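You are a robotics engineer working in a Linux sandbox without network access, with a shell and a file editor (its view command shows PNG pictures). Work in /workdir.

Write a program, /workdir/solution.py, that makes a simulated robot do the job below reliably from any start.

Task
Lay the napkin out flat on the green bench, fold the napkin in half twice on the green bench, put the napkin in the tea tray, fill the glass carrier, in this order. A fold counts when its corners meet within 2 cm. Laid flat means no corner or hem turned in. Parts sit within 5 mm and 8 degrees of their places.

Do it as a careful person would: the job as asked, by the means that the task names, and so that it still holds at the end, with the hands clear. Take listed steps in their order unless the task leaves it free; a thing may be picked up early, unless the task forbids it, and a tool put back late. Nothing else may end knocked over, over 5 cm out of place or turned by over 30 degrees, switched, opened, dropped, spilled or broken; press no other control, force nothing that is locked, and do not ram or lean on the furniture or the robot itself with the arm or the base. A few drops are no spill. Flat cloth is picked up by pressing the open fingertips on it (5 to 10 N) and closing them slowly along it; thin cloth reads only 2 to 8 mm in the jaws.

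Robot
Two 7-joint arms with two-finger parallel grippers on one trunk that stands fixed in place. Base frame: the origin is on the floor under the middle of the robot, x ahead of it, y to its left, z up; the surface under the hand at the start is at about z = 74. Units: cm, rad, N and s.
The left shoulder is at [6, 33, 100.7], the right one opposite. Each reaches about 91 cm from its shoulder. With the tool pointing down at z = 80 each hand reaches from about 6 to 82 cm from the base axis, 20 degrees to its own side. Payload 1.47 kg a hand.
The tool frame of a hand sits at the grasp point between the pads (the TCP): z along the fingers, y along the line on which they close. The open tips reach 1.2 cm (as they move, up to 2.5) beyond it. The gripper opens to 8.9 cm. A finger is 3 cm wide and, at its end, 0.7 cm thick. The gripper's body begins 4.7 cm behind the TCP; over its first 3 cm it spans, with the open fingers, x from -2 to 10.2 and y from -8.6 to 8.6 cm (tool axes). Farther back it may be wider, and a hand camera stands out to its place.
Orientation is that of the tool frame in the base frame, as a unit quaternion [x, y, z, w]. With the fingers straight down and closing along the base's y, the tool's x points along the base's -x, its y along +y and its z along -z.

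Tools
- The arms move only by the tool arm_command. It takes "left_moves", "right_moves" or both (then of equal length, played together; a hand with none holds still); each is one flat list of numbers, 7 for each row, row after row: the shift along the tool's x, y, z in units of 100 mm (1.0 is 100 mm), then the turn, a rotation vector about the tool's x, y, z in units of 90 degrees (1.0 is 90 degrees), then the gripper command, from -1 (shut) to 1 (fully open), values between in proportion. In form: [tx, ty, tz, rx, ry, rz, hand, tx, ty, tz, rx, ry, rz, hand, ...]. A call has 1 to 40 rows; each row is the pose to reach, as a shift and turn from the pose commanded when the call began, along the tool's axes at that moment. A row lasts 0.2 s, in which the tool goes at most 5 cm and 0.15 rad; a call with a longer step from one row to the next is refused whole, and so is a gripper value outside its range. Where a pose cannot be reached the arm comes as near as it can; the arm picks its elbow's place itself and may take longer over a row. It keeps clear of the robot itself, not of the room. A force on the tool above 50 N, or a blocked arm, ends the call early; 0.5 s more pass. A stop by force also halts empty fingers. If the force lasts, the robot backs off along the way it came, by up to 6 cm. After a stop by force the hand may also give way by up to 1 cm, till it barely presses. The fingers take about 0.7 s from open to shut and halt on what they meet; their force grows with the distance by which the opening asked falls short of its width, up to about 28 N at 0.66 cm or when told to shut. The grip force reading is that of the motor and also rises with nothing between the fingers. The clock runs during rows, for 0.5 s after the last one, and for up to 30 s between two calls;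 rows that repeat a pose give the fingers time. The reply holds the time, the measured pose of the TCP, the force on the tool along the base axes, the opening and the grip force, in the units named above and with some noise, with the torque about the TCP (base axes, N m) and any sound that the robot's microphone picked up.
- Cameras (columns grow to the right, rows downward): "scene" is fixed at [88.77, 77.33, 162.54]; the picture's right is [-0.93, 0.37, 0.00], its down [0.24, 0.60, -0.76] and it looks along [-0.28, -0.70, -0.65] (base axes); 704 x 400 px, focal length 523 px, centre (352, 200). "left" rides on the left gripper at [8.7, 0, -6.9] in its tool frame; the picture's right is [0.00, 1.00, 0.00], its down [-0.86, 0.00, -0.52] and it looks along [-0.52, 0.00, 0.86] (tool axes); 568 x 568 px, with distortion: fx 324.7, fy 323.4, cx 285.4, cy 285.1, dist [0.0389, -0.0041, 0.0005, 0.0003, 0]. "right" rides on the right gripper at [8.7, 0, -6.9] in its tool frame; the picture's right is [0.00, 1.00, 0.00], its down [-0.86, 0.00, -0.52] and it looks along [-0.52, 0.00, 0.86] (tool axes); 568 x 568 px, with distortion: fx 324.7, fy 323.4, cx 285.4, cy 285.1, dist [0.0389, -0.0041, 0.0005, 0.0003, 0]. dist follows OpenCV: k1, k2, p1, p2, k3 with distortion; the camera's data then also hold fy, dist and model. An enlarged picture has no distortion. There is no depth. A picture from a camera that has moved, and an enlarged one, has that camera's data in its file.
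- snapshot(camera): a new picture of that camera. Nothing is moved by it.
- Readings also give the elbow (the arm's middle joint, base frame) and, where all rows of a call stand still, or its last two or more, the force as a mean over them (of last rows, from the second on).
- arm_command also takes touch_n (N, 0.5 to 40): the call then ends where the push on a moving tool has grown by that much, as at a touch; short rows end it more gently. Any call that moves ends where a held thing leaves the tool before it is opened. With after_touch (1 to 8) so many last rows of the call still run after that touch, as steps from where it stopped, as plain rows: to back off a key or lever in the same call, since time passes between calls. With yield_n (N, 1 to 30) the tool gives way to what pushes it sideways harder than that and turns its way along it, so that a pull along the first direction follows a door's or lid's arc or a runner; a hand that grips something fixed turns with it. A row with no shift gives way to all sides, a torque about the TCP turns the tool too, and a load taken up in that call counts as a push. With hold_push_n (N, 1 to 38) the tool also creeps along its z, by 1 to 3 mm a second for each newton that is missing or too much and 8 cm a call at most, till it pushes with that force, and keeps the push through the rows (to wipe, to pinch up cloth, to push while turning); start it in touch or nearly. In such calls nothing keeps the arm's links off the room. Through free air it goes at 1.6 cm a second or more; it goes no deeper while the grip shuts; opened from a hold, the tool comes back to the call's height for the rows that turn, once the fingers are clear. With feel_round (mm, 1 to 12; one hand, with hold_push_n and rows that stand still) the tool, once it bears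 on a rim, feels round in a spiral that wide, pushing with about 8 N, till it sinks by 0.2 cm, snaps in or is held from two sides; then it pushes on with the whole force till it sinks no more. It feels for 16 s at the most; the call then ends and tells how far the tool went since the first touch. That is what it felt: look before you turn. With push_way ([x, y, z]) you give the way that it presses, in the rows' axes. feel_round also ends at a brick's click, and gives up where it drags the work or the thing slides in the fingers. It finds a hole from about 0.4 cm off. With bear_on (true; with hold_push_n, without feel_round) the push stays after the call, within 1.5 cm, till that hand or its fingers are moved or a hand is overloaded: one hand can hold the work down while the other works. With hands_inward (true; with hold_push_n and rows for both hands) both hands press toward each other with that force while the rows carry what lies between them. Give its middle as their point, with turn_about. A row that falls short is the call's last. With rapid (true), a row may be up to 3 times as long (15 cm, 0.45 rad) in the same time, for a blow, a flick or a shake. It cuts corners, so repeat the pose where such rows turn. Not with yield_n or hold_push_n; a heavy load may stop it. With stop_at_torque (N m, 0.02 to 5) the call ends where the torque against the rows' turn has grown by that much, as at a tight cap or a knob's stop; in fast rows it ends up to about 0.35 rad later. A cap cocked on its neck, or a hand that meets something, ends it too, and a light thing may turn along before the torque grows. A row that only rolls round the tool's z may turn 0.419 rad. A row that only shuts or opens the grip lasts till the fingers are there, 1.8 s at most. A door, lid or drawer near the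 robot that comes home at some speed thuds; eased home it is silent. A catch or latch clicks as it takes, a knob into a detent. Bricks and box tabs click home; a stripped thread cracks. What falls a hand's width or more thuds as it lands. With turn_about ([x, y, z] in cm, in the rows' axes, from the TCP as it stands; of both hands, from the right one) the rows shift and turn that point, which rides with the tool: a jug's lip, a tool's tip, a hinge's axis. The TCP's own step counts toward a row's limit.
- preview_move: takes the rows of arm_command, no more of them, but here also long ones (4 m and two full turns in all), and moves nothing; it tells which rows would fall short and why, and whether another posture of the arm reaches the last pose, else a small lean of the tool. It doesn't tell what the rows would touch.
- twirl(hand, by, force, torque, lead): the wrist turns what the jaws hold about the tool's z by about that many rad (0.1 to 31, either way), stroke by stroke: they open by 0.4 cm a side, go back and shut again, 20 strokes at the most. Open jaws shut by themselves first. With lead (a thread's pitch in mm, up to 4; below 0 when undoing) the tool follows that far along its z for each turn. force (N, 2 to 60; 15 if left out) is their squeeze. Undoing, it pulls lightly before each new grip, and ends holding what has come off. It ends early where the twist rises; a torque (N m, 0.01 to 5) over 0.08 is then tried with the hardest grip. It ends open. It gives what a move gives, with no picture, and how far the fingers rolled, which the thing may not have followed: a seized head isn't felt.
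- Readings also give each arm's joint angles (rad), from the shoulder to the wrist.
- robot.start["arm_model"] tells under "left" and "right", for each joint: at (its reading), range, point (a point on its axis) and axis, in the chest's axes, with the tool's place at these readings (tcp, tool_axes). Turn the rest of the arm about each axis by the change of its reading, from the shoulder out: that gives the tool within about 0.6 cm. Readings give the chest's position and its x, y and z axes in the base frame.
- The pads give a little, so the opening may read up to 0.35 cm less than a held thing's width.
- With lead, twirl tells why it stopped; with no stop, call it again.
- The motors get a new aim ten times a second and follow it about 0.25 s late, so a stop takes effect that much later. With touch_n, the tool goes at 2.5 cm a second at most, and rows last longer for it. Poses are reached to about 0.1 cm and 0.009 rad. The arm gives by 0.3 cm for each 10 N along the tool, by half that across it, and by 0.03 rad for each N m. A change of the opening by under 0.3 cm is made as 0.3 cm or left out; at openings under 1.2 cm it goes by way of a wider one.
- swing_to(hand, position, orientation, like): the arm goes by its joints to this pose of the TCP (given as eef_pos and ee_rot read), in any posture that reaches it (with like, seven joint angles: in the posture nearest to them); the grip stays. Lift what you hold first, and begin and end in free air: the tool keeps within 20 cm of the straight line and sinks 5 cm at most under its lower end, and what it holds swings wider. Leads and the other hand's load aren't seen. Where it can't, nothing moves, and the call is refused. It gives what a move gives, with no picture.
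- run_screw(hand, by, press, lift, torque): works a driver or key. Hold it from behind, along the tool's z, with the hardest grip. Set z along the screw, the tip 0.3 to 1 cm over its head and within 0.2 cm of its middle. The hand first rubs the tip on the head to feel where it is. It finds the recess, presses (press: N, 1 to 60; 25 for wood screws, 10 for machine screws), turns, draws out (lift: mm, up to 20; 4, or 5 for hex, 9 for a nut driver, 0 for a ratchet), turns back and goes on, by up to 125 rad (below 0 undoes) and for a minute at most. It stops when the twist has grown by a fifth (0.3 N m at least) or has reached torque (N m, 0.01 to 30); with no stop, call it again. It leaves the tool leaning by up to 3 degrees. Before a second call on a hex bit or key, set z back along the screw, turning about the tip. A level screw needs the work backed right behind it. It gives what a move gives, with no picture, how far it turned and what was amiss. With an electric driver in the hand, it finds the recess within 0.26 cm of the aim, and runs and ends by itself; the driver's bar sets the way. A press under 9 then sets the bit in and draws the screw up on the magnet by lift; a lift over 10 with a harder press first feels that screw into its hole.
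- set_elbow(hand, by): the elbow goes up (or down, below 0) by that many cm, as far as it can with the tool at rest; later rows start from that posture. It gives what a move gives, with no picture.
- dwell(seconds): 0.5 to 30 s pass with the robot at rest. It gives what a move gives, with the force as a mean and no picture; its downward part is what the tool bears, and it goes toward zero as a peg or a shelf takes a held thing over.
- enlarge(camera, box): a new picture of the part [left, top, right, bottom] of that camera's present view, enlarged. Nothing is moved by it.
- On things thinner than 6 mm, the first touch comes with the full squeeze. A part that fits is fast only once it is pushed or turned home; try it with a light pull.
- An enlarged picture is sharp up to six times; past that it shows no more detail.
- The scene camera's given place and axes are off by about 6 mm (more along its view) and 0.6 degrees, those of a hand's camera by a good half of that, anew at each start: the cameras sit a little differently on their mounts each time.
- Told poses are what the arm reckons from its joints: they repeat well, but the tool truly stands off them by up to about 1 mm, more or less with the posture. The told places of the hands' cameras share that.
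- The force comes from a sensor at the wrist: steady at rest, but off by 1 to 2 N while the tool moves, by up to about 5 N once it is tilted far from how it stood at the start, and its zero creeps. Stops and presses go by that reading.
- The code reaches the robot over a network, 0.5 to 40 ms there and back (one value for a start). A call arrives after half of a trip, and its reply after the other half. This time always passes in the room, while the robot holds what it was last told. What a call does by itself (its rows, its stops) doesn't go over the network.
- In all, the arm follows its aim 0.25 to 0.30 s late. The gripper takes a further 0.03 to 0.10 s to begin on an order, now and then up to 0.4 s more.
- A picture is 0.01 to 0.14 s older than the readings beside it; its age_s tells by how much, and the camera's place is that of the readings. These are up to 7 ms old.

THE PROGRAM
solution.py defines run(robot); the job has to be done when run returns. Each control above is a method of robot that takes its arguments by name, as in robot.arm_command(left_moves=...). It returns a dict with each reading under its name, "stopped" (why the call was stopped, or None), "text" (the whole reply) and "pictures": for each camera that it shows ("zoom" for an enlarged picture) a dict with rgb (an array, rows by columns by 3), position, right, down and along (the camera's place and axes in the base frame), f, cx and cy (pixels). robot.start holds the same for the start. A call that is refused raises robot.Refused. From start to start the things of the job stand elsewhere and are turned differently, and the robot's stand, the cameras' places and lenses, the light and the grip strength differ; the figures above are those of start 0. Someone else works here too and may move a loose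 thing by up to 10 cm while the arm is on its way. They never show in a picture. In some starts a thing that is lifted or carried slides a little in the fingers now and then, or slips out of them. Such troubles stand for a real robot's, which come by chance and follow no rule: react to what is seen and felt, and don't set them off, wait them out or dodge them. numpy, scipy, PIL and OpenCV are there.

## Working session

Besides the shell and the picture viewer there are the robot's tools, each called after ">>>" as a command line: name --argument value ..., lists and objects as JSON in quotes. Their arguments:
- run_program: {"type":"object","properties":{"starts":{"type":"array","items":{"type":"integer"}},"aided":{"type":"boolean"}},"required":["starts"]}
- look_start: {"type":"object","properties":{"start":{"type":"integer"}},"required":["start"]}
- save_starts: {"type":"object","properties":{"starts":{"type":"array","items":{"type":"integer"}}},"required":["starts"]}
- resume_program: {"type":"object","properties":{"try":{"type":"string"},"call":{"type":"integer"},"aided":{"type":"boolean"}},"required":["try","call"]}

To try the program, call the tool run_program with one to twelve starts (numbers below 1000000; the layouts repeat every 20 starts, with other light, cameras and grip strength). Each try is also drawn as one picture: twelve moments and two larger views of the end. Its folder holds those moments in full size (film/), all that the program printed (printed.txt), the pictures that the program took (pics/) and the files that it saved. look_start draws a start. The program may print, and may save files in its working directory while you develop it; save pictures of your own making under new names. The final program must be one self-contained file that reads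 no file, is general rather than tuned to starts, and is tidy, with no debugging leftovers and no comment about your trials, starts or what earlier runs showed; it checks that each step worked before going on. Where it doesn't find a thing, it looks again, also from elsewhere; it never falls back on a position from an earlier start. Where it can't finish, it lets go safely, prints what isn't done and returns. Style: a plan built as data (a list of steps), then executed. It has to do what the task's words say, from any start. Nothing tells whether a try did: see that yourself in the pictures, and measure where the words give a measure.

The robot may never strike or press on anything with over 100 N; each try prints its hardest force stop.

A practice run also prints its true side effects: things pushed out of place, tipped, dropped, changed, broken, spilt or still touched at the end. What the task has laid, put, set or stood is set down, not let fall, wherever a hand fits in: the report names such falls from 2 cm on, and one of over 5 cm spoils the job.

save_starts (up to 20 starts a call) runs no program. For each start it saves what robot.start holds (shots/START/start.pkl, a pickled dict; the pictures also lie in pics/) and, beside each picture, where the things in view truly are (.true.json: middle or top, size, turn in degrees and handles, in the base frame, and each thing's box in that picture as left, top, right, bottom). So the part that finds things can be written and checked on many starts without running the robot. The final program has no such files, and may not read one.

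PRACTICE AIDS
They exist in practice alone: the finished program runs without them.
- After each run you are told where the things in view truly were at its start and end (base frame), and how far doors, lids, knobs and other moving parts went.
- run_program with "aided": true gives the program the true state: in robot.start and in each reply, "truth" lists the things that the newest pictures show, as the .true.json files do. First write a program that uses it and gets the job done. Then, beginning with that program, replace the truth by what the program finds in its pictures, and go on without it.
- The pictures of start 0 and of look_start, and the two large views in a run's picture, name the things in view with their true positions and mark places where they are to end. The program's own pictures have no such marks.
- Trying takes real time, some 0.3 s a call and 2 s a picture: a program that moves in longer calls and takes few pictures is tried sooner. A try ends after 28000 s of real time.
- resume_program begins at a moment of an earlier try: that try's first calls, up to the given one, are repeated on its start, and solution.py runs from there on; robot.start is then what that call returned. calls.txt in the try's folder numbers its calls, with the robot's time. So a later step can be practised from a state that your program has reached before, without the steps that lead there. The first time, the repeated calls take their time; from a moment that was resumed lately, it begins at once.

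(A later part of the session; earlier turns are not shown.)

```bash
cd /workdir && cat parts/p8_napkin.py
```

```text
# ---------------------------------------------------------------- laying the napkin out
BACK = 0.7          # a hand lands this far inward, so that the cloth outside its fingers is not turned under


@dataclass
class Lay:
    """A way to lay the napkin down: the holds, the heading of the drag and the hands' yaws in it."""
    holds: dict
    cost: float
    by_hem: bool = False    # whether the holds are the two ends of one hem
    way: float = None
    yaws: dict = None


def are_neighbours(a, b):
    """Whether two tips look like the two ends of one hem."""
    return (None not in (a.missing, b.missing) or None not in (a.shared, b.shared)
            or a.is_corner and b.is_corner and sum(a.stripes + b.stripes) % 2 == 1
            and 20 < norm(a.xy - b.xy) < NAPKIN + 2.5)


def shared_hem(tip, other):
    """Which hem of a corner leads to its neighbour: by the stripes, or else by the way that it points."""
    if tip.shared is not None:
        return tip.shared
    if tip.missing is None and sum(tip.stripes) == 1:
        return tip.stripes.index(sum(other.stripes) // 2)
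    return min((0, 1), key=lambda side: abs(wrap(heading(other.xy - tip.xy) - tip.hems[side])))


class Spreader:
    """Lifts the napkin by the best corners in sight and drags it down onto the bench, till it lies flat."""

    def __init__(self, arms, bench):
        self.arms, self.bench, self.fingers = arms, bench, Fingers(arms, bench)
        self.held = {}              # the holds that hands still have
        self.failed = []            # the hands and tips of pinches that came to nothing
        self.used = []              # where the hands let go after the last lay by a hem
        self.repeats = 0            # how often in a row that hem was used
        self.flings = 0             # how often the napkin was laid down since it was last let go
        self.centre, self.turn = None, 0.0

    def lay_flat(self):
        self.held, smoothed, strokes = self.fingers.still_held(self.held), False, 0
        for attempt in range(60):
            free = "left" if "right" in self.held else "right"
            cloth = self.bench.see_napkin(free, whole=not self.held)
            self.centre, self.turn = self.bench.free_spot()
            if smoothed and cloth.stray() < (0.9 if attempt < 14 else 1.1):
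                strokes += 1
                if strokes > 2 or not self.unshear(cloth):
                    return
                continue
            if DBG["t"] > EXP["until"]: break  # DBG
            # Pressing on a corner that is turned in would crease it for good.
            smoothed = (not smoothed and not self.held and cloth.area > 0.88 * NAPKIN ** 2
                        and max(tip.missing for tip in cloth.corners()) < (0.9 if attempt < 10 else 1.4))
            if smoothed:
                self.square_up(cloth)
                continue
            lay = self.cheapest(self.pairs(cloth), cloth)
            if self.held and self.flings < 2 and not (lay and lay.by_hem):
                self.lay_by_one()
            elif lay and self.flings < 7 and all(lay.holds.get(hand) is self.held[hand] for hand in self.held):
                self.take_and_lay(lay)
            elif self.held:
                self.let_go(self.held)
            else:
                raise Failure("no part of the napkin is in reach")
        raise Failure("the napkin did not come to lie flat")

    def unfold(self, cloth, upper, other, aside=None):
        """Lay a folded napkin down open by two corners, after taking the upper one aside if it covers the other."""
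        self.centre, self.turn = self.bench.free_spot()
        if aside is not None:
            upper = self.peel(upper, aside)
        lay = upper and self.cheapest([(0.0, upper, other)], cloth)
        if lay and all(lay.holds[hand] is hold for hand, hold in self.held.items()):
            self.take_and_lay(lay)
        self.held = {hand: replace(hold, tip=replace(hold.tip, shared=None)) for hand, hold in self.held.items()}

    def peel(self, tip, aside):
        """Pinch the top layer's corner with the right hand and take it aside. Returns it as it is then, or None."""
        for deeper in (0.0, 1.0, 2.0):
            holds = self.fingers.options("right", replace(tip, xy=tip.xy - deeper * unit(tip.outward)))
            hold = max((hold for hold in holds if hold.way == tip.hems[0] + 180),
                       key=lambda hold: hold.pose.yaw, default=None)
            if hold and self.fingers.approach({"right": hold}) and self.fingers.pinch({"right": hold}):
                self.held = {"right": hold}
                self.arms.move({"right": self.arms.pose("right").over(6)},
                               {"right": tips_pose("right", aside, 12, hold.pose.yaw - 90)}, step=3.5)
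                trace_truth("   peeled")  # DBG
                self.note_holds()
                break
        return self.held["right"].tip if self.held else None

    def let_go(self, hands, pull=0.0):
        self.fingers.iron({hand: self.held.pop(hand) for hand in list(hands)}, pull)
        self.flings *= bool(self.held)

    def note_holds(self):
        self.held = {hand: hold.carried_to(self.arms.pose(hand))
                     for hand, hold in self.fingers.still_held(self.held).items()}

    def take_and_lay(self, lay):
        new = {hand: hold for hand, hold in lay.holds.items() if hand not in self.held}
        self.repeats = self.repeats + 1 if self.is_used(lay.holds) else 1
        reached = self.fingers.approach(new)
        aimed = {hand: self.fingers.aim(hand, hold) if reached else None for hand, hold in new.items()}
        if None not in aimed.values():
            self.held.update(self.fingers.pinch(aimed))
        self.note_holds()
        self.failed += [(hand, hold.tip.xy) for hand, hold in new.items() if hand not in self.held
                        and (aimed[hand] is None or None not in aimed.values())]
        if len(self.held) == len(lay.holds):
            self.failed, self.used = [], []
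            if len(lay.holds) == 1 or not self.lay_by_two(replace(lay, holds=self.held)) and self.held:
                self.lay_by_one()
            self.bench.napkin = self.centre

    def square_up(self, cloth):
        """Press on the corners, two at a time, and draw them out to those of a square."""
        tips = cloth.corners()
        corners = np.array([tip.xy for tip in tips])
        centre = corners.mean(0)
        turn = wrap(heading(corners - centre) - (135, 225, 315, 45)).mean()
        ahead = np.clip((self.centre - centre) @ unit(turn), -5, 5)
        goals = square(centre + ahead * unit(turn), turn, NAPKIN / 2 + 0.3)
        inward = square(0, turn, -1) * [[1.1 if tip.missing < 0.9 else 2.4] for tip in tips]
        for ends, way in [((0, 1), turn + 180), ((3, 2), turn)][::-1 if ahead > 0 else 1]:
            self.fingers.stroke({hand: (corners[end] + inward[end], goals[end] + inward[end] + 0.2 * unit(way))
                                 for hand, end in zip(HANDS, ends)})
            corners, ahead = corners + ahead * unit(turn), 0.0

    def unshear(self, cloth):
        """Draw out a diagonal of the napkin till it lies as it must to fold true. False if it does already."""
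        corners = cloth.weave.at(square(0, 0, NAPKIN / 2))
        # The cloth has a bias: it gives along the diagonal between the corners whose hems differ.
        wanted = 0.0
        skew = norm(corners[0] - corners[2]) - norm(corners[1] - corners[3]) - wanted
        trace("   skew", skew + wanted, "wanted", wanted)  # DBG
        if abs(skew) < 0.6:
            return False
        ways = unit(heading(corners - corners.mean(0)))
        starts = corners - 4.5 * ways
        self.fingers.stroke({hand: (starts[end], starts[end] + (abs(skew) / 4 + 0.6) * ways[end])
                             for hand, end in zip(HANDS, (3, 1) if skew > 0 else (0, 2))}, 6)
        return True

    def is_used(self, holds):
        return all(any(norm(hold.tip.xy - place) < 9 for place in self.used) for hold in holds.values())

    def pairs(self, cloth):
        """Pairs of tips to lift the napkin by, each with a price; a tip and None for one hand."""
        own = [hold.tip for hold in self.held.values()]
        tips = own + [tip for tip in cloth.tips() if all(norm(tip.xy - other.xy) > 9 for other in own)]
        if cloth.area > 0.72 * NAPKIN ** 2:
            corners = [next((tip for tip in own if norm(tip.xy - corner.xy) < 7), corner)
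                       for corner in cloth.corners()]
            for a, b in zip(corners, np.roll(corners, 1)):
                alike = a.is_corner and b.is_corner and sum(a.stripes + b.stripes) % 2 == 0
                if are_neighbours(a, b):
                    yield a.doubt + b.doubt + 2 * alike + max(0.0, 32 - norm(a.xy - b.xy)) / 2, a, b
        for a, b in itertools.product([tip for tip in tips if tip.is_corner or tip in own], tips + cloth.edges()):
            apart = norm(a.xy - b.xy)
            if are_neighbours(a, b):
                yield 2 + a.doubt + b.doubt + max(0.0, 32 - apart) / 3, a, b
            elif 25 < apart < 48:
                yield 16 + a.doubt + b.doubt / 2 + max(0.0, 36 - apart) / 3 + b.opening / 30, a, b
        for tip in [] if own else tips + cloth.edges():
            yield 30 + (tip.doubt if tip.is_corner else 20 - norm(tip.xy - cloth.centre) / 3), tip, None

    def cheapest(self, pairs, cloth):
        """The cheapest lay by one of these pairs that the arms can do, or None."""
        best = Lay({}, np.inf)
        for price, a, b in sorted(pairs, key=lambda pair: pair[0]):
            for ends in ((a, b), (b, a)):
                tips = {hand: tip for hand, tip in zip(HANDS, ends) if tip is not None}
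                kept = {hand: hold for hand, hold in self.held.items() if tips[hand] is hold.tip}
                cost = price + 4 * ("right" not in tips) + 5 * (len(kept) < len(self.held))
                if b is not None:
                    swing = abs(wrap(heading(ends[0].xy - ends[1].xy) - 90))
                    cost += swing / 60 if swing < 150 else np.inf
                if cost >= best.cost:
                    continue
                options = [[kept[hand]] if hand in kept else self.fingers.options(hand, tip)
                           for hand, tip in tips.items()]
                lays = [self.priced(dict(zip(tips, holds)), cost, cloth) for holds in itertools.product(*options)]
                for lay in sorted(lays, key=lambda lay: lay.cost):
                    if lay.cost < best.cost and (b is None or self.path(lay)):
                        best = lay
        if best.holds: trace("holds", best.cost, best.way, "hem" if best.by_hem else "any", {h: (k.tip.xy, round(k.tip.match, 2), k.tip.stripes, k.pose.numbers[3:6].round(), round(k.way)) for h, k in best.holds.items()}, best.yaws)  # DBG
        return best if best.holds else None

    def priced(self, holds, cost, cloth):
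        """The lay that goes with some holds. Jaws that close across the hem would crease all of it."""
        cost += sum(hold.cost for hold in holds.values())
        cost += sum(6 for hand, place in self.failed if hand in holds and norm(holds[hand].tip.xy - place) < 2)
        # If a hem did not get the napkin open, it may be a fold that only looks like one.
        cost += (1.5 if cloth.area > 0.93 * NAPKIN ** 2 else 5.0) * self.repeats * self.is_used(holds)
        if len(holds) == 1:
            return Lay(holds, cost)
        left, right = (holds[hand].tip for hand in HANDS)
        across, by_hem = 90 + wrap(heading(left.xy - right.xy) - 90), are_neighbours(left, right)
        inward = (cloth.centre - left.xy) @ unit(across - 90) > 0
        if by_hem and shared_hem(left, right) != shared_hem(right, left):
            inward = shared_hem(left, right) == 0
        way, yaws = self.turn + 180 * inward, {}
        cost += 2.5 * (inward and cloth.area > 0.8 * NAPKIN ** 2)       # the outward drag has the longer run-up
        for hand, tip, other, side in zip(HANDS, (left, right), (right, left), (1, -1)):
            turn = self.turn + 90 - across
            if by_hem:      # the corner's own hem turns into the line between the hands
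                turn += wrap(heading(other.xy - tip.xy) - tip.hems[shared_hem(tip, other)])
            wanted = holds[hand].pose.yaw + turn
            limits = bearing(hand, self.centre + 13 * side * unit(self.turn + 90)) + np.array([42, 318])
            yaws[hand] = float(np.clip(wanted, *limits))
            cost += (abs(wanted - yaws[hand]) + abs(wrap(yaws[hand] - self.turn, 180))) / 30 + abs(turn) / 300
        return Lay(holds, cost, by_hem, way, yaws)

    def path(self, lay, span=None):
        """The stops that lift the napkin by two holds and those that lay it down; None if there is no way."""
        holds, way, line = lay.holds, lay.way, self.turn + 90
        shut = {hand: hold.with_jaws(hold.pose, 0.0) for hand, hold in holds.items()}
        left, right = (shut[hand].tip[:2] for hand in HANDS)
        span = span or float(np.clip(norm(left - right) - 1.0, 20.0, 28.0))
        outside = np.array([turned(holds[hand].tip.xy - shut[hand].tip[:2], lay.yaws[hand] - shut[hand].yaw)
                            for hand in HANDS]) * lay.by_hem
        ahead, aside = np.clip(outside @ unit(way), 1.5, 4.0), -outside.mean(0) @ unit(line)
        length = 30.0 - ahead.mean() if lay.by_hem else 30.0
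        offsets = {hand: side * span / 2 * unit(line) + (ahead.mean() - gap) * unit(way)
                   for hand, side, gap in zip(HANDS, (1, -1), ahead)}

        def poses(middle, height, turn=0.0, yaws=lay.yaws):
            return {hand: tips_pose(hand, middle + turned(offset, turn), height, yaws[hand])
                    for hand, offset in offsets.items()}

        for shift in sorted(np.arange(-3, 5, 0.5), key=abs):
            end = self.centre + (NAPKIN / 2 - ahead.mean()) * unit(way) + (aside - shift) * unit(line)
            landing = {hand: self.landing(hand, holds[hand], end + offsets[hand], lay.yaws[hand]) for hand in holds}
            if None not in landing.values():
                break
        else:
            return None
        run = next((run for run in range(40, 26, -1) if (end - run * unit(way))[0] > 24 and all(
            within_reach(*entry) for entry in poses(end - run * unit(way), length + 3).items())), None)
        if run is None:
            return None
        rise = [{hand: leant_to_reach(hand, pose.over(12)) for hand, pose in shut.items()}]
        for share in (0.33, 0.66, 1):
            rise.append(poses(between((left + right) / 2, self.centre + aside * unit(line), share),
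                              min(length + 5, between(18, 1.6 * length, share)),
                              (1 - share) * wrap(heading(left - right) - line),
                              {hand: between(shut[hand].yaw, lay.yaws[hand], share) for hand in holds}))
        # The hanging napkin is swung outward and drawn back fast, so that its lower hem lands trailing.
        swing = ((run, length + 3, max(2, round((run - 14) / 8.5))), (run - 11, length + 2, 1),
                 (0.6 * run - 1, length - 9, 1), (0.2 * run + 5, 12, 1))
        down = [{**poses(end - rest * unit(way), height), "rows": rows, "step": 14.8}
                for rest, height, rows in swing]
        landed = {hand: pose.over(0.6).but(xy=pose.xy - BACK * holds[hand].outward(pose))
                  for hand, pose in landing.items()}
        down += [{**{hand: pose.over(4) for hand, pose in landing.items()}, "step": 2.5}, {**landed, "step": 1.2}]
        opened = {hand: hold.pose for hand, hold in holds.items()}
        coming = [{**opened, hand: leant_to_reach(hand, opened[hand].over(height))}
                  for hand in HANDS for height in (6, 18) if holds[HANDS[hand == "left"]] in self.held.values()
                  and hand not in self.held]
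        if min(gap_between(stop) for stop in [opened, shut, *coming, *rise, down[0], landed]) < 2.0:
            return None
        self.run = run  # DBG
        return rise, down

    def landing(self, hand, hold, xy, yaw):
        """The pose, if any, in which a shut hand can press its pleat on the bench at xy and open."""
        opened = hold.with_jaws(Pose(*xy, 0, yaw, grip=0.0), hold.pose.grip + SPREAD)
        room = self.fingers.pressing(hand, opened.xy, yaw, opened.grip)
        fits = room and abs(room.pose.yaw - yaw) < 1 and self.bench.surface(xy) == BENCH
        return hold.with_jaws(room.pose, 0.0) if fits else None

    def lay_by_two(self, lay):
        """Let the napkin hang from both hands, draw it taut and drag it down. False if that went wrong."""
        arms, line = self.arms, unit(self.turn + 90)
        path = self.path(lay)
        done = path is not None and not arms.move(*path[0]) and all(map(arms.holds, HANDS))
        if done:
            arms.move({hand: arms.pose(hand).but(xy=arms.pose(hand).xy + 7 * side * line)
                       for hand, side in zip(HANDS, (1, -1))}, step=1.0, touch_n=2.5)
            taut = (arms.pose("left").tip - arms.pose("right").tip)[:2] @ line
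            trace("   taut", taut, "run", self.run, [arms.width(h) for h in HANDS])  # DBG
            trace_truth("   hung")  # DBG
            rise, down = self.path(lay, float(np.clip(taut - 0.8, 20.0, 31.0))) or path
            done = not arms.move(rise[-1], *down, fast=True) and all(map(arms.holds, HANDS))
            trace_truth("   laid %s" % [arms.pose(h).tip[:2].round(1) for h in HANDS])  # DBG
        self.note_holds()
        if done and lay.by_hem:
            self.used = [hold.tip.xy for hold in self.held.values()]
            self.let_go(HANDS, BACK + 0.8)
        elif done:
            best = max(HANDS, key=lambda hand: self.held[hand].tip.match)
            self.flings += 2
            self.let_go([hand for hand in HANDS if hand != best or not self.held[best].tip.is_corner])
        elif len(self.held) == 2:
            self.fingers.give_up()
            self.held = {}
        return done

    def lay_by_one(self):
        """Let the napkin hang from one hand and drag it down slantwise, for the other hand to take."""
        (hand, hold), = self.held.items()
        arms, side = self.arms, SIDE[hand]
        other, length = HANDS[hand == "left"], 43.5
        way = self.turn + 180 - side * (28 if hand == "right" else 12)
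        end = self.centre + 13.5 * unit(self.turn + 180) + side * (11 if hand == "right" else 6) * unit(self.turn + 90)
        yaw = hold.pose.yaw + wrap(way - hold.tip.outward + (0, 70, -70)[self.flings % 3])
        yaw = np.clip(yaw, *(bearing(hand, end) + np.array([50, 310])))
        self.flings += 1
        run = next((run for run in range(54, 30, -1)
                    if within_reach(hand, tips_pose(hand, end - run * unit(way), length + 1.5, yaw))), 30)
        arms.park(other)
        start = arms.pose(hand)
        stopped = arms.move({hand: leant_to_reach(hand, start.but(z=start.z + 12))},
                            {hand: tips_pose(hand, self.centre, length + 4, yaw)}, step=7.0, fast=True)
        down = [{hand: tips_pose(hand, end - rest * unit(way), height, yaw), "step": step} for rest, height, step
                in ((run, length + 1.5, 11), (run / 2 + 2, length / 2 + 3, 11), (6, 6, 11), (0, 4, 2.5))]
        stopped = stopped or arms.move(*down, fast=True)
        trace_truth("   kite %s run %d" % (self.flings, run))  # DBG
        self.note_holds()
        if stopped:
            self.fingers.give_up()
            self.held = {}
```

```bash
cd /workdir && cat parts/p9_fold.py parts/pb_plan.py
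```

```text
# ---------------------------------------------------------------- folding the napkin and moving it
RUN = 23.0                          # length of the drag that lays a fold down
FOLD_PINCH, GATHER = 3.6, 6.8       # openings of the jaws for the first fold and for the second
STRIP, STACK = (16.4, NAPKIN), (16.3, 16.3)     # sizes of the top layer after them


def are_workable(poses):
    return all(within_reach(*entry) for entry in poses.items()) and gap_between(poses) > 2.0


class Folder:
    """Folds the napkin by lifting it at its middle line and drawing it down with both halves trailing."""

    def __init__(self, arms, bench, spreader):
        self.arms, self.bench, self.spreader, self.fingers = arms, bench, spreader, spreader.fingers
        self.way = None             # heading from the napkin's middle to its newest fold
        self.margins = None         # those of the weave at the far left corner, which stays on top
        self.seen = None            # the newest views of the folded napkin

    def take(self, holds, pinch):
        if not self.fingers.approach(holds):
            raise Failure("the hands did not get over the napkin")
        if len(pinch(holds)) < len(holds):
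            raise Failure("the pinch did not take")

    def carry(self, *stops, **options):
        if self.arms.move(*stops, **options) or not all(self.arms.holds(hand) for hand in HANDS if hand in stops[0]):
            raise Failure("the napkin slipped from the fingers or caught on something")

    def drape_poses(self, holds, middle, way, height, trail=0.0):
        """The poses of two hands that hold a fold across a way, with its middle at a place and height."""
        left, right = (holds[hand].pose.tip[:2] for hand in HANDS)
        turn = wrap(way - 90 - heading(left - right), 180)
        half = norm(left - right) / 2 * unit(heading(left - right) + turn)
        return {hand: tips_pose(hand, middle + SIDE[hand] * half, height, hold.pose.yaw + turn, hold.shut,
                                turned(hold.pose.lean, turn) - trail * hold.trail * unit(way))
                for hand, hold in holds.items()}

    def runway(self, holds, wish, way, width):
        """The place nearest to a wish at which a drag along a way can end, with room for cloth and hands."""
        posts, pleat = self.bench.posts(), holds["left"].pleat
        axes, best = unit(way + np.array([0, 90])), (np.inf, None)
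        for shift in sorted(itertools.product(np.arange(-8, 9), np.arange(-3, 3.1, 0.5)), key=norm):
            end = wish + shift @ axes
            local = np.abs((posts[:, :2] - end) @ axes.T + ((RUN - pleat) / 2, 0)) - ((RUN + pleat) / 2 + 1, width / 2)
            room = (norm(np.maximum(local, 0)) + np.minimum(local.max(1), 0) - posts[:, 2]).min()
            cost = 0.2 * norm(shift) + max(0.0, 1.0 - room)
            if cost >= best[0]:
                continue
            low = [self.drape_poses(holds, end + ahead * unit(way), way, 0.4) for ahead in (-4, 0, pleat + 0.5)]
            room = min(clearance(pose.but(grip=3.0), posts) for stop in low for pose in stop.values())
            low.append(self.drape_poses(holds, end, way, 0.4, 1))
            room = min(room, *(clearance(pose, posts) for pose in low[-1].values()))
            cost += 4 * max(0.0, 0.9 - room)
            high = self.drape_poses(holds, end - RUN * unit(way), way, NAPKIN / 2 - pleat + 3)
            if cost < best[0] and room > 0.2 and all(map(are_workable, low + [high])):
                best = (cost, end)
        trace("   runway", best, wish)  # DBG
        return best[1]

    def drape(self, holds, end, way, descent):
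        """Let the napkin hang from its pleats, then draw it down toward end, flat enough to sweep the hems back.

        The descent lists the first stops: distance from end, height over the hanging length, cm a row.
        """
        arms, pleat = self.arms, holds["left"].pleat
        left, right = (holds[hand].pose.tip[:2] for hand in HANDS)
        hang = NAPKIN / 2 - pleat
        swing = wrap(heading(left - right) + 90 - way, 180)
        self.carry(*(self.drape_poses(holds, between((left + right) / 2, end - RUN * unit(way), share),
                                      way + (1 - share) * swing, height)
                     for share, height in ((0, 7), (0.4, hang), (1, hang + 3))), step=3.5)
        arms.reading = arms.robot.dwell(seconds=1.0)
        trace_gaps("   hung way %.0f" % way)  # DBG
        stops = [(rest, hang + height, 0, step) for rest, height, step in descent] + [(2, 1.6, 1, 2.0), (0, 0.4, 1, 2.0)]
        self.carry(*({**self.drape_poses(holds, end - rest * unit(way), way, height, trail), "step": step}
                     for rest, height, trail, step in stops), fast=max(stop[3] for stop in stops) > 5)
        trace_gaps("   landed")  # DBG
        self.lay_over(self.drape_poses(holds, end, way, 0.4), way, pleat)
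        self.way, self.bench.napkin = way, end - (NAPKIN / 4 - pleat) * unit(way)

    def lay_over(self, poses, way, pleat):
        """Open the jaws a little, push the standing pleats over forward and press them down."""
        def shifted(ahead, up):
            return {hand: tips_pose(hand, pose.tip[:2] + ahead * unit(way), 0.35 + up, pose.yaw, 3.0, pose.lean)
                    for hand, pose in poses.items()}

        ajar = {hand: self.arms.pose(hand).but(grip=1.6).over(0.3) for hand in HANDS}
        self.arms.move({**ajar, "rows": 3}, shifted(0, 0.1), shifted(0.5, 0.6 * pleat),
                       shifted(1.5 + 0.6 * pleat, 0.45 * pleat), shifted(1.5 + 0.7 * pleat, 0.1), step=0.9)
        self.arms.move(shifted(1.5 + 0.7 * pleat, 5.0))
        self.arms.withdraw()

    def fold_once(self):
        weaves = [cloth.weave for cloth in self.bench.see_both_ways(42, BENCH + 0.2) if cloth.weave]
        trace("   weaves", [(len(w.found), w.margins, w.at((0, 0))) for w in weaves])  # DBG
        if not weaves:
            raise Failure("the napkin does not lie smooth")
        self.margins = weaves[0].margins
        centre, turn = self.bench.free_spot()
        for inside in (2.5, 3.5, 4.5):
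            holds = {}
            for hand in HANDS:
                points = [(ahead + EXP["shift1"], SIDE[hand] * (NAPKIN / 2 - inside)) for ahead in (-3, 0, 3)]
                near, middle, far = np.mean([weave.at(points) for weave in weaves], 0)
                holds[hand] = self.fingers.pressing(hand, middle, heading(far - near) + 180 - 90 * SIDE[hand],
                                                    FOLD_PINCH, play=0.0)
            if None not in holds.values():
                end = self.runway(holds, centre - 14 * unit(turn), turn + 180, NAPKIN)
                if end is not None:
                    self.take(holds, self.fingers.pinch)
                    return self.drape(holds, end, turn + 180, [(RUN - 1, 1.2, 2.0), (12, -2.3, 2.0)])
        raise Failure("there is no room for the first fold")

    def fold_again(self):
        ends = np.mean([cloth.ends_of_side(self.way + 180) for cloth in self.seen], 0)
        turn = heading(ends[1] - ends[0]) % 360 + 90
        inside = ends.mean(0) + 8 * unit(turn) + EXP["shift2"] * unit(turn - 90)
        at_fold, at_hems = (inside + np.mean([cloth.depth(inside, way) for cloth in self.seen]) * unit(way)
                            for way in (turn, turn + 180))
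        trace("   sides", ends.tolist(), at_fold, at_hems, turn)  # DBG
        for lean in (28, 31, 34):
            holds = {"left": self.fingers.pressing("left", at_fold - 2.4 * unit(turn), turn - 180, EXP["open2"], [lean], 0),
                     "right": self.fingers.pressing("right", at_hems + EXP["hem2"] * unit(turn), turn, EXP["open2"], [0], 0)}
            if None not in holds.values() and are_workable({hand: hold.pose for hand, hold in holds.items()}):
                middle, way = np.mean([hold.pose.tip[:2] for hold in holds.values()], 0), turn + 90
                holds["right"].trail = EXP["trail2"]
                holds["left"].shut, holds["right"].shut = EXP["shut2"]
                end = self.runway(holds, middle + 7 * unit(way), way, NAPKIN / 2 + 2)
                if end is not None:
                    self.take(holds, self.fingers.gather)
                    return self.drape(holds, end, way, [(RUN - 1, 1.2, 2.0), (12, -2.3, 2.0)])
        raise Failure("there is no room for the second fold")

    def frame(self, way):
        return [np.mean(values, 0) for values in zip(*(cloth.frame(way) for cloth in self.seen))]

    def shift(self, goal, square_to):
        """Gather the folded napkin beside its fold, draw it down at a goal and smooth it there."""
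        arms, floor = self.arms, self.bench.surface(goal) - BENCH
        middle, turn, size = self.frame(self.way)
        offset = (size[0] / 2 - 1.6 - EXP["open3"] / 2) * unit(turn) + EXP["aside3"] * unit(turn + 90)
        hold = self.fingers.pressing("right", middle + offset, turn - 90, EXP["open3"], play=0.0)
        if hold is None:
            raise Failure("there is no room to take the folded napkin")
        hold.way = turn     # the finger nearer to the corners stays where it is, so that they stay together
        self.take({"right": hold}, self.fingers.gather)
        swing = wrap(square_to - turn, 90)
        start, way = arms.pose("right"), turn + swing
        end = goal + turned(offset, swing) - (hold.pleat - 1) * unit(way)

        def at(ahead, height, grip=0.0):
            xy = end + (ahead + grip / 2) * unit(way)
            return {"right": tips_pose("right", xy, floor + height, hold.pose.yaw + swing, grip)}

        self.carry(*({"right": start.but(xy=start.xy - back * unit(turn)).over(height)}
                     for back, height in ((2, 4), (4, 10.5))), step=2.0)
        trace_gaps("   up")  # DBG
        # The tray's rim sweeps the hanging corners back, and the step back at the end turns the fold forward.
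        first, *rest = [at(-18, 10), at(-13, 7.5), at(-9, 6.5), at(-3.5, 4.9)] if floor else [at(-9, 10), at(-3.5, 5.6)]
        self.carry(first, step=3.0)
        self.carry(*rest, at(1, 2.2), at(0, 0.7), step=1.2)
        trace_gaps("   landed %s" % arms.force("right"))  # DBG
        arms.move(*({**at(0, height - 0.15, share * OPEN), "rows": 2}
                    for share, height in ((0, 0.4), (0.25, 0.1), (0.5, 0), (0.75, 0), (1, 0), (1, 0))))
        trace("   ironed", arms.force("right"), arms.pose("right").z)  # DBG
        arms.move({"right": arms.pose("right").raised(5)}, step=2.0)
        self.way, self.bench.napkin = way, goal

    def put_in_tray(self):
        self.shift(self.bench.tray[:2], self.bench.tray[2])

    def top_layer(self, way, size, points):
        """The places of points of the top layer, given from its far left corner; None if that isn't smooth."""
        weaves = [cloth.top_layer(way, self.margins, np.array(size)) for cloth in self.seen]
        return np.mean([weave.at(points) for weave in weaves if weave], 0) if any(weaves) else None

    def look_at_strip(self):
        self.seen = self.bench.see_both_ways(36, BENCH + 0.4)
        dump_views("strip", self.seen, self.way, self.margins)  # DBG
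        trace_fold("fold1", self.seen[0], self.way)  # DBG

    def look_at_stack(self):
        z = self.bench.surface(self.bench.napkin) + 0.5
        self.seen = self.bench.see_both_ways(26, z, 5 * unit(self.way + 135))
        dump_views("stack" if z < BENCH + 0.7 else "tray", self.seen, self.way, self.margins)  # DBG
        trace_fold("fold2" if z < BENCH + 0.7 else "tray", self.seen[0], self.way)  # DBG

    def check_strip(self):
        self.look_at_strip()
        return "its corners do not meet" if np.abs(self.frame(self.way)[2] - (17.0, 33.7)).max() > 1.3 else None

    def check_stack(self):
        self.look_at_stack()
        return "its corners do not meet" if np.abs(self.frame(self.way)[2] - 17.2).max() > 1.5 else None

    def open_strip(self):
        turn = self.frame(self.way + 180)[1]
        corners = self.top_layer(turn, STRIP, [(0, 0), (0, -NAPKIN)])
        if corners is not None:
            self.spreader.unfold(self.seen[0], Tip(corners[0], (turn + 180, turn + 270), match=1.0, shared=1),
                                 Tip(corners[1], (turn + 90, turn + 180), match=1.0, shared=0))

    def open_stack(self):
        if self.bench.surface(self.bench.napkin) > BENCH:
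            self.shift(*self.bench.free_spot())
            self.look_at_stack()
        middle, turn, size = self.frame(self.way + 90)
        axes, outer = unit(turn + np.array([0, 90])), self.seen[0].ends_of_side(turn)[1]
        top = self.top_layer(turn, STACK, (0, 0))
        if top is None or norm(top - outer) > 3:
            top = outer - (0.8, 1.2) @ axes
        upper, other = (Tip(xy, (turn + 180, turn + 270), match=1.0, shared=0) for xy in (top, outer - (0.8, 0.8) @ axes))
        self.spreader.unfold(self.seen[0], upper, other, middle - 11 * axes[1])


# ---------------------------------------------------------------- the plan
@dataclass
class Step:
    """A part of the job. Its check returns what is amiss, if anything."""
    name: str
    act: object
    check: object = None
    back_to: str = None     # the step to begin again with when it goes wrong; by default itself
    tries: int = 3
    undo: object = None     # what is done first if its check finds something amiss


def make_plan(spreader, folder, loader):
    room = "make room for the napkin"
    return [Step(room, loader.make_room),
            Step("lay the napkin out flat", spreader.lay_flat, None, room),
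            Step("fold the napkin in half", folder.fold_once, folder.check_strip, room, 10, folder.open_strip),
            Step("fold the napkin in half again", folder.fold_again, folder.check_stack, room, 10, folder.open_stack),
            Step("put the napkin in the tray", folder.put_in_tray, folder.check_stack, room, 6, folder.open_stack),
            *(Step(f"stand glass {number} in the carrier", loader.load_glass) for number in (1, 2, 3, 4))]


def execute(plan, bench, let_go):
    """Do the steps in order, going back where one fails. Returns what is not done."""
    names, amiss, index = [step.name for step in plan], {}, 0
    while index < len(plan):
        step = plan[index]
        try:
            if not bench.known:
                bench.survey()
            step.act()
            amiss[step.name], stuck = step.check and step.check(), False
            if amiss[step.name] and step.undo and step.tries > 1:
                step.undo()
        except (Failure, bench.arms.robot.Refused) as failure:
            amiss[step.name], stuck = str(failure), True
            let_go()
            bench.known &= not isinstance(failure, Moved)
        print(f"{step.name}: {amiss[step.name] or 'done'}")
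        trace("STEP", step.name, ":", amiss[step.name])  # DBG
        step.tries -= bool(amiss[step.name])
        if DBG["t"] > EXP["until"] and index < 5: step.tries = 0  # DBG
        if amiss[step.name] and step.tries > 0:
            index = names.index(step.back_to or step.name)
        elif stuck:
            break
        else:
            index += 1
    return [name for name in names[:index] if amiss[name]] + names[index:]


def run(robot):
    arms = Arms(robot)
    bench = Bench(arms)
    spreader, loader = Spreader(arms, bench), Loader(arms, bench)

    def let_go():
        loader.give_up()
        spreader.fingers.give_up()

    undone = execute(make_plan(spreader, Folder(arms, bench, spreader), loader), bench, let_go)
    for hand in HANDS:
        arms.park(hand)
    print("Not done: " + "; ".join(undone) if undone else "The job is done.")
```

```bash
cd /workdir && cat parts/pa_glasses.py && cat dev/x21.py dev/exp.py && cat dev/build.py && cat dev/dbg.py
```

```text
# ---------------------------------------------------------------- filling the carrier
GRIP_HEIGHT = GLASS_RIM - 0.6       # height of the TCP when it holds a standing glass
SEAT = 0.4                          # a glass stands this much higher in the carrier
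CARRY = GRIP_HEIGHT + 18.0          # at this height the glass is clear of the carrier's handle


class Loader:
    """Stands the glasses in the rings of the carrier."""

    def __init__(self, arms, bench):
        self.arms, self.bench = arms, bench
        self.taken = None           # the hand that has a glass, and its pose where it took it

    def grip_pose(self, hand, xy, lean, opening, posts, liked):
        """The cheapest pose round a glass at xy, with its price; it is inf if there is none."""
        best = (np.inf, None)
        for yaw in bearing(hand, xy) + np.arange(30, 331, 6):
            pose = Pose(*xy, GRIP_HEIGHT + abs(lean) / 18, yaw, *(lean * unit(yaw)), opening)
            if within_reach(hand, pose) and within_reach(hand, pose.but(z=pose.z + 6)):
                room = clearance(pose.but(z=pose.z + SEAT), posts)
                price = 3 * max(0.0, 1.2 - room) + abs(yaw - liked) / 200 + norm(xy - SHOULDER[hand][:2]) / 50
                if room > 0.15 and price < best[0]:
                    best = (price, pose)
        return best

    def choose(self):
        """The hand, glass and ring for the next move, and the poses at the glass and at the ring."""
        bench, rings = self.bench, ring_places(self.bench.carrier)
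        ring = max(set(range(4)) - bench.filled, key=lambda ring: rings[ring][0])
        for lean, hand in itertools.product((0, -6, 6, -12, 12, -18, 18, -24, 24), HANDS):
            price, place = self.grip_pose(hand, rings[ring], lean, 6.3, bench.posts(), 180)
            if place is not None:
                price, pick, glass = min(((*self.grip_pose(hand, glass, lean, 7.2, bench.posts(glass), place.yaw),
                                           glass) for glass in bench.glasses), key=lambda entry: entry[0])
                if pick is not None:
                    return hand, glass, ring, pick, place
        raise Failure("no glass and ring are both in reach")

    def load_glass(self):
        hand, glass, ring, pick, place = self.choose()
        trace("glass", hand, glass, ring, pick.numbers, place.numbers)  # DBG
        self.take(hand, glass, pick)
        self.stand(hand, ring, place)

    def make_room(self):
        """Set the carrier or a glass farther off if it leaves the napkin no room to lie flat."""
        bench = self.bench
        for _ in range(4):
            centre, turn = bench.free_spot()
            rooms = [square_distance(places, centre, turn, NAPKIN / 2).min() - FLOOR_RADIUS
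                     for places in (ring_places(bench.carrier), *bench.glasses)]
            trace("rooms", rooms)  # DBG
            if min(rooms) > 0.3:
                return
            if np.argmin(rooms) == 0:
                self.shift_carrier()
            else:
                self.shift_glass(bench.glasses[np.argmin(rooms) - 1])

    def shift_carrier(self):
        """Lift the carrier by its handle, set it down farther to the left and look where it stands."""
        arms, bench, carrier = self.arms, self.bench, self.bench.carrier
        glasses, rings = np.reshape(bench.glasses, (-1, 2)), ring_places(carrier)
        shift = max(8 * unit(np.arange(30, 121, 10)), key=lambda shift: 0.2 * shift[1]
                    + min(11.0, norm(rings[:, None] + shift - glasses).min(initial=11.0)))
        pose = Pose(*carrier[:2], HANDLE_TOP - 0.3, 90 + wrap(carrier[2], 90), grip=6.0)
        if not arms.travel({"left": pose.raised(8)}) or self.lower("left", pose, 4) > 0.4:
            raise Moved("the hand did not get round the carrier's handle")
        pose = pose.but(grip=0.0)
        arms.move({"left": pose})
        trace("   handle", arms.width("left"), shift)  # DBG
        if arms.holds("left"):
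            goal = pose.but(xy=pose.xy + shift)
            arms.move({"left": pose.raised(0.6)}, {"left": goal.raised(0.6)}, {"left": goal.raised(-0.1)},
                      step=0.5, touch_n=8)
        self.release("left")
        seen = find_carrier(bench.view("left", carrier[:2] + shift, 28, [150, 90]), carrier[:2] + shift, 20)
        trace("   carrier", seen)  # DBG
        if seen is None:
            raise Moved("the carrier is not where it was set down")
        bench.note_carrier(seen)

    def shift_glass(self, glass):
        """Stand a glass on the nearest free place beyond the others."""
        arms, bench = self.arms, self.bench
        posts = bench.posts(glass)
        places = [place for shift in itertools.product(range(-12, 13, 3), range(8, 40, 3))
                  if (place := glass + shift)[0] > max(32.0, bench.front + 6)
                  and (norm(posts[:, :2] - place) - posts[:, 2]).min() > 8]
        price, pose = self.grip_pose("left", glass, 0, 7.2, posts, 90)
        if pose is None or not places:
            raise Failure("a glass stands in the napkin's way")
        goal = pose.but(xy=min(places, key=lambda place: norm(place - glass)), z=pose.z - 0.5, grip=0.0)
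        self.take("left", glass, pose)
        if not arms.travel({"left": self.over("left", goal)}) or self.lower("left", goal, 3) > 2.8:
            raise Failure("a glass could not be set aside")
        self.check_grip("left")
        self.release("left")
        bench.glasses.append(goal.xy)

    def over(self, hand, pose):
        return leant_to_reach(hand, pose.but(z=CARRY))

    def lower(self, hand, pose, touch):
        """Go straight down to a pose till something is felt. Returns how far above it the hand stopped."""
        self.arms.move({hand: pose.but(z=pose.z + 6)}, {hand: pose}, step=1.0, touch_n=touch)
        return self.arms.pose(hand).z - pose.z

    def rise(self, hand):
        pose = self.arms.pose(hand)
        self.arms.move({hand: pose.but(z=max(pose.z, GRIP_HEIGHT + 6))}, {hand: self.over(hand, pose)}, step=2.5)

    def take(self, hand, glass, pose):
        """Look at a glass with the hand turned as it will grip it, so that the camera's errors cancel; lift it."""
        arms, bench = self.arms, self.bench
        seen = find_glasses(bench.view(hand, glass, 30, [pose.yaw, 180]), glass, 8)
        trace("   seen", seen)  # DBG
        if not any(norm(place - glass) < 1.2 for place in seen):
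            raise Moved("a glass is no longer where it stood")
        pose = pose.but(xy=min(seen, key=lambda place: norm(place - glass)))
        if not arms.travel({hand: self.over(hand, pose)}) or self.lower(hand, pose, 4) > 0.4:
            raise Failure("the hand did not get round the glass")
        arms.move({hand: pose.but(grip=0.0)})
        self.taken = hand, pose
        trace("   gripped", arms.width(hand), arms.pose(hand).z)  # DBG
        if not 4.7 < arms.width(hand) < 5.9:
            raise Failure("the glass was not gripped")
        bench.glasses = [other for other in bench.glasses if other is not glass]
        self.rise(hand)

    def check_grip(self, hand):
        trace("   carrying", self.arms.width(hand), self.arms.force(hand))  # DBG
        if self.arms.width(hand) < 4.5:
            raise Failure("a glass slipped from the fingers")

    def stand(self, hand, ring, pose):
        """Lower the glass into a ring till it stands on the carrier's floor, and let it go."""
        arms, bench = self.arms, self.bench
        self.check_grip(hand)
        carrier = find_carrier(bench.view(hand, bench.carrier[:2], 35, [pose.yaw, 180]), bench.carrier[:2], 20)
        trace("   carrier", carrier)  # DBG
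        if carrier is None or not bench.note_carrier(carrier):
            raise Moved("the carrier is no longer where it stood")
        pose = pose.but(xy=ring_places(bench.carrier)[ring], z=pose.z + SEAT - 0.6, grip=0.0)
        if not arms.travel({hand: self.over(hand, pose)}):
            raise Failure("the hand did not get over the carrier")
        short = self.lower(hand, pose, 3)
        trace("   lowered", short, arms.force(hand), arms.pose(hand).xy - pose.xy)  # DBG
        self.check_grip(hand)
        if short > 2.8:
            raise Failure("a glass did not go into its ring")
        self.release(hand)
        bench.filled.add(ring)

    def release(self, hand):
        self.arms.move({hand: self.arms.pose(hand).but(grip=6.3), "rows": 3})
        self.taken = None
        self.rise(hand)

    def give_up(self):
        """Stand a glass that is still held back where it came from."""
        if self.taken:
            hand, pose = self.taken
            if self.arms.holds(hand) and self.arms.pose(hand).z > pose.z + 0.5:
                self.rise(hand)
                pose = pose.but(z=pose.z - 0.5, grip=0.0)
                self.arms.travel({hand: self.over(hand, pose)})
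                self.lower(hand, pose, 3)
            self.release(hand)


def gap_now(n):
    C=own(); return np.sort(norm(C[:,None]-C)[np.triu_indices(4,1)])[n]
def run(robot):
    v=int(os.getcwd().split('start')[-1]); robot=Spy(robot); rnd=random.Random(v); EXP['until']=830
    arms=Arms(robot); bench=Bench(arms); S=Spreader(arms,bench); F=Folder(arms,bench,S); L=Loader(arms,bench); fails=0
    while fails<8 and DBG['t']<EXP['until']:
        try:
            if not bench.known: bench.survey()
            EXP.update(shift1=rnd.choice([0.3,0.6]),shift2=rnd.choice([-0.15,0.1,0.35]),dskew=rnd.choice([-0.6,0,0.6]),aside3=rnd.choice([1.2,3.0]),open3=rnd.choice([8.3,8.9])); trace('EXP',EXP)
            L.make_room(); S.lay_flat(); trace('DONE lay_flat'); trace('FLAT',0,own().tolist())
            F.fold_once(); F.look_at_strip()
            if gap_now(1)>2.0: trace('UNFOLD strip'); F.open_strip(); continue
            F.fold_again(); F.look_at_stack()
            if gap_now(5)<2.6: F.put_in_tray(); F.look_at_stack()
            if DBG['t']>EXP['until']-150: break
            trace('UNFOLD stack'); F.open_stack()
        except Failure as e:
            trace('FAIL',e); fails+=1; L.give_up(); S.fingers.give_up(); S.held={}
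            if isinstance(e,Moved): bench.known=False
        except Exception as e:
            import traceback; trace('FAIL EXC',traceback.format_exc()); fails+=3; S.fingers.give_up(); S.held={}
import os,random
EXP=dict(until=1e9,shift1=0.2,shift2=0.0,hem2=1.2,aside3=2.0,open3=8.9,trail2=45,shut2=(0,0),open2=6.8)
import sys,glob,re
# build.py final | build.py dev [extra.py]
src=''.join(open(f).read() for f in sorted(glob.glob('/workdir/parts/p*.py')))
if sys.argv[1]=='final':
    src='\n'.join(l for l in src.split('\n') if not l.endswith('# DBG')).rstrip()+'\n'
else:
    src+=open('/workdir/dev/draw.py').read()+open('/workdir/dev/dbg.py').read()+''.join(open(f).read() for f in sys.argv[2:])
compile(src,'s','exec'); open('/workdir/solution.py','w').write(src); print(len(src.split('\n')),'lines')
import time as _time, pickle as _pickle
np.set_printoptions(precision=2,suppress=True,linewidth=220)
_T0=_time.time(); DBG={'n':0,'robot':None,'truth':None,'t':0,'call':0}
def trace(*a):
    import re
    line=' '.join(['%.0f'%DBG['t']]+[str(v) for v in a])
    line=re.sub(r'np.float\d+\(([^)]*)\)',r'\1',line).replace('array(','').replace('])',']').replace("'",'')
    line=re.sub(r'(\d\.\d\d)\d+',r'\1',re.sub(r' +',' ',line)).replace('[ ','[').replace(' ,',',').replace(' ]',']')
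    with open('log.txt','a') as f: print(line,file=f)
def truth(name='napkin'):
    return [t for t in DBG['truth'] or [] if t['name']==name]
def own():
    t=truth(); return np.array(t[0]['own_corners']) if t else None
def trace_move(arms,goal):
    r=arms.reading; DBG['t']=r['time_s']
    odd=[l[:200] for l in r['text'].split('\n') if 'short' in l or 'sound' in l]
    with open('moves.txt','a') as f:
        print(DBG['call'],'%.1f'%r['time_s'],'real %.0f'%(_time.time()-_T0),*[f"{h[0]} {arms.pose(h).numbers[:6].round(1)} w{arms.width(h)} F{r[h+'_wrist_force']} J{np.degrees(r[h+'_joint angles']).round().astype(int)}" for h in goal],r['stopped'] or '',*odd,file=f)
    if odd or r['stopped'] and not ('as was asked' in r['stopped'] and min(g.z for g in goal.values())>100): trace('   !!',(r['stopped'] or '')[:90],*odd,*[g.numbers for g in goal.values()])
def trace_truth(tag):
    t=truth()
    if t: trace(tag,'call',DBG['call'],'truth',t[0]['own_corners'],t[0]['lies_open'],t[0]['top_z'])
def save(im,tag):
    DBG['n']+=1; cv2.putText(im,'%d %s t%.0f c%d'%(DBG['n'],tag,DBG['t'],DBG['call']),(4,im.shape[0]-6),0,0.5,(255,255,255),1,cv2.LINE_AA); cv2.imwrite('d%02d_%s.jpg'%(DBG['n'],tag),im)
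def trace_cloth(c,tag='top',extra=()):
    save(draw_cloth(c,truth=own(),extra=extra),tag)
    if tag=='top': trace_truth('   seen area %.0f whole %s'%(c.area,c.found and c.whole))
class Spy:
    def __init__(s,robot): s._r=robot; s.Refused=robot.Refused; s.start=robot.start; DBG['truth']=robot.start.get('truth'); DBG['t']=robot.start.get('time_s',0)
    def __getattr__(s,k):
        def call(**kw):
            DBG['call']+=1
            o=getattr(s._r,k)(**kw)
            if o.get('truth'):
                names={t['name'] for t in o['truth']}
                for t in o['truth']:
                    old=[u for u in DBG.setdefault('seen',[]) if u['name']==t['name']]
                    if t['name']!='napkin' and 'centre' in t and not any(norm(np.subtract(u['centre'],t['centre']))<0.7 for u in old):
                        if len(old)>=(4 if 'glass' == t['name'][-5:] else 1) and t['centre'][2]<81: trace('   MOVED',t['name'],t['centre'],t.get('tilt'),'call',DBG['call'])
                        DBG['seen'].append(t)
                DBG['truth']=o['truth']+[t for t in DBG['truth'] or [] if t['name'] not in names]
            return o
        return call
def trace_gaps(tag):
    C=own()
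    if C is None: return
    D=norm(C[:,None]-C)
    trace(tag,'call',DBG['call'],C.tolist(),truth()[0]['lies_open'],truth()[0]['top_z'],'pairs',np.sort(D[np.triu_indices(4,1)])[[0,1,5]])
def trace_fold(tag,c,way):
    trace_gaps(tag); trace('   frame',*c.frame(way),'area %.3f'%(c.area/NAPKIN**2),'mid',[t['centre'] for t in truth()])
    save(draw_cloth(Cloth(Map(c.chart.view,c.centre,20 if tag=='fold1' else 14,c.chart.z,cell=0.08 if tag=='fold1' else 0.056)),tips=[],truth=own()),tag)
def dump_views(tag,cloths,way,margins=None):
    DBG['v']=DBG.get('v',0)+1
    _pickle.dump(dict(tag=tag,way=way,margins=margins,exp=dict(EXP),t=DBG['t'],own=own(),truth=truth(),views=[({**c.chart.view.picture,'rgb':cv2.imencode('.png',c.chart.view.picture['rgb'])[1]},c.chart.view.place,c.chart.view.axes,c.centre,c.chart.z) for c in cloths]),open('views%02d_%s.pkl'%(DBG['v'],tag),'wb'))
```

```bash
cd /workdir && ls runs | tail -20 && sed -n 1,200p runs/074_start102/log.txt | cut -c1-260 | awk '$1>100 && $1<175'
```

```text
067_start97
068_start97
069_start97
070_start97
071_start97
072_start97
073_start97
074_start102
074_start103
074_start105
074_start106
074_start107
074_start108
074_start111
074_start113
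074_start114
074_start117
074_start119
074_start120
075_start97
101 seen area 572 whole True call 59 truth [[37.7, -15.8, 74.1], [66.8, -27.4, 74.1], [44.1, -16.4, 74.1], [57.6, 5.0, 74.6]] 0.48 77.1
101 holds 23.44 6.0 any {left: ([60.17, 6.46], 0.0, (0, 0), [179., 7., -0.], 89), right: ([68.13, -29.63], 0.94, (0, 1), [201., -0., -0.], 291)} {left: 172.35, right: 194.42}
105 aim left [-0.6 -0.28] []
109 lifted [0.36]
115 taut 35.53 run 35 [0.36, 0.2]
115 hung call 66 truth [[42.4, -10.5, 91.2], [51.9, -31.9, 108.2], [48.4, -6.6, 92.7], [45.6, 4.6, 109.2]] 0.28 110.9
119 laid [[62.5, 0.6], [65.7, -29.3]] call 67 truth [[42.2, -13.6, 74.1], [67.2, -30.2, 74.1], [51.5, -9.5, 75.1], [61.3, 0.8, 75.1]] 0.43 76.8
122 ironed [(76.56, [-0.2, 0.4, 2.1])]
127 seen area 513 whole False call 73 truth [[42.2, -13.6, 74.1], [67.1, -30.2, 74.1], [51.5, -9.5, 75.0], [62.1, 5.3, 74.1]] 0.45 76.8
127 holds 6.74 186.0 hem {left: ([42.12, -13.73], 0.93, (1, 1), [235., -0., -0.], 145), right: ([68.18, -32.58], 0.94, (0, 1), [194., 0., -0.], 284)} {left: 186.0, right: 98.40}
130 aim left [0.14 0.25] [0.97]
135 lifted [0.16]
142 taut 28.91 run 40 [0.16, 0.2]
142 hung call 80 truth [[43.8, -0.6, 106.4], [50.5, -29.9, 105.7], [50.0, -31.7, 77.2], [45.1, -3.6, 77.5]] 0.08 107.5
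146 laid [[32.6, -5.4], [38.5, -32.7]] call 81 truth [[30.1, -5.7, 75.1], [37.5, -33.9, 74.1], [65.3, -32.9, 74.1], [59.1, -4.9, 74.1]] 0.85 76.9
147 MOVED chai glass [32.2, 6.9, 78.2] 8 call 83
149 ironed [(76.71, [0.2, -1.8, 3.5]), (76.55, [0.8, 1.9, 4.4])]
156 seen area 1009 whole False call 89 truth [[29.6, -4.8, 74.1], [32.9, -34.5, 74.1], [63.9, -34.0, 74.1], [59.0, -5.8, 74.1]] 0.9 77.0
159 seen area 1015 whole True call 91 truth [[29.6, -4.8, 74.1], [32.9, -34.5, 74.1], [63.9, -34.0, 74.1], [59.0, -5.8, 74.1]] 0.9 77.0
159 holds 5.82 6.0 hem {left: ([61.13, -2.21], 0.0, (0, 0), [193., -0., -0.], 103), right: ([63.31, -33.96], 0.95, (0, 0), [177., -0., 0.], 267)} {left: 185.99, right: 185.99}
167 aim left [-0.36 -1.87] []
167 aim right [0.38 -0.12] [0.97]
172 lifted [0.24, 0.2]
```

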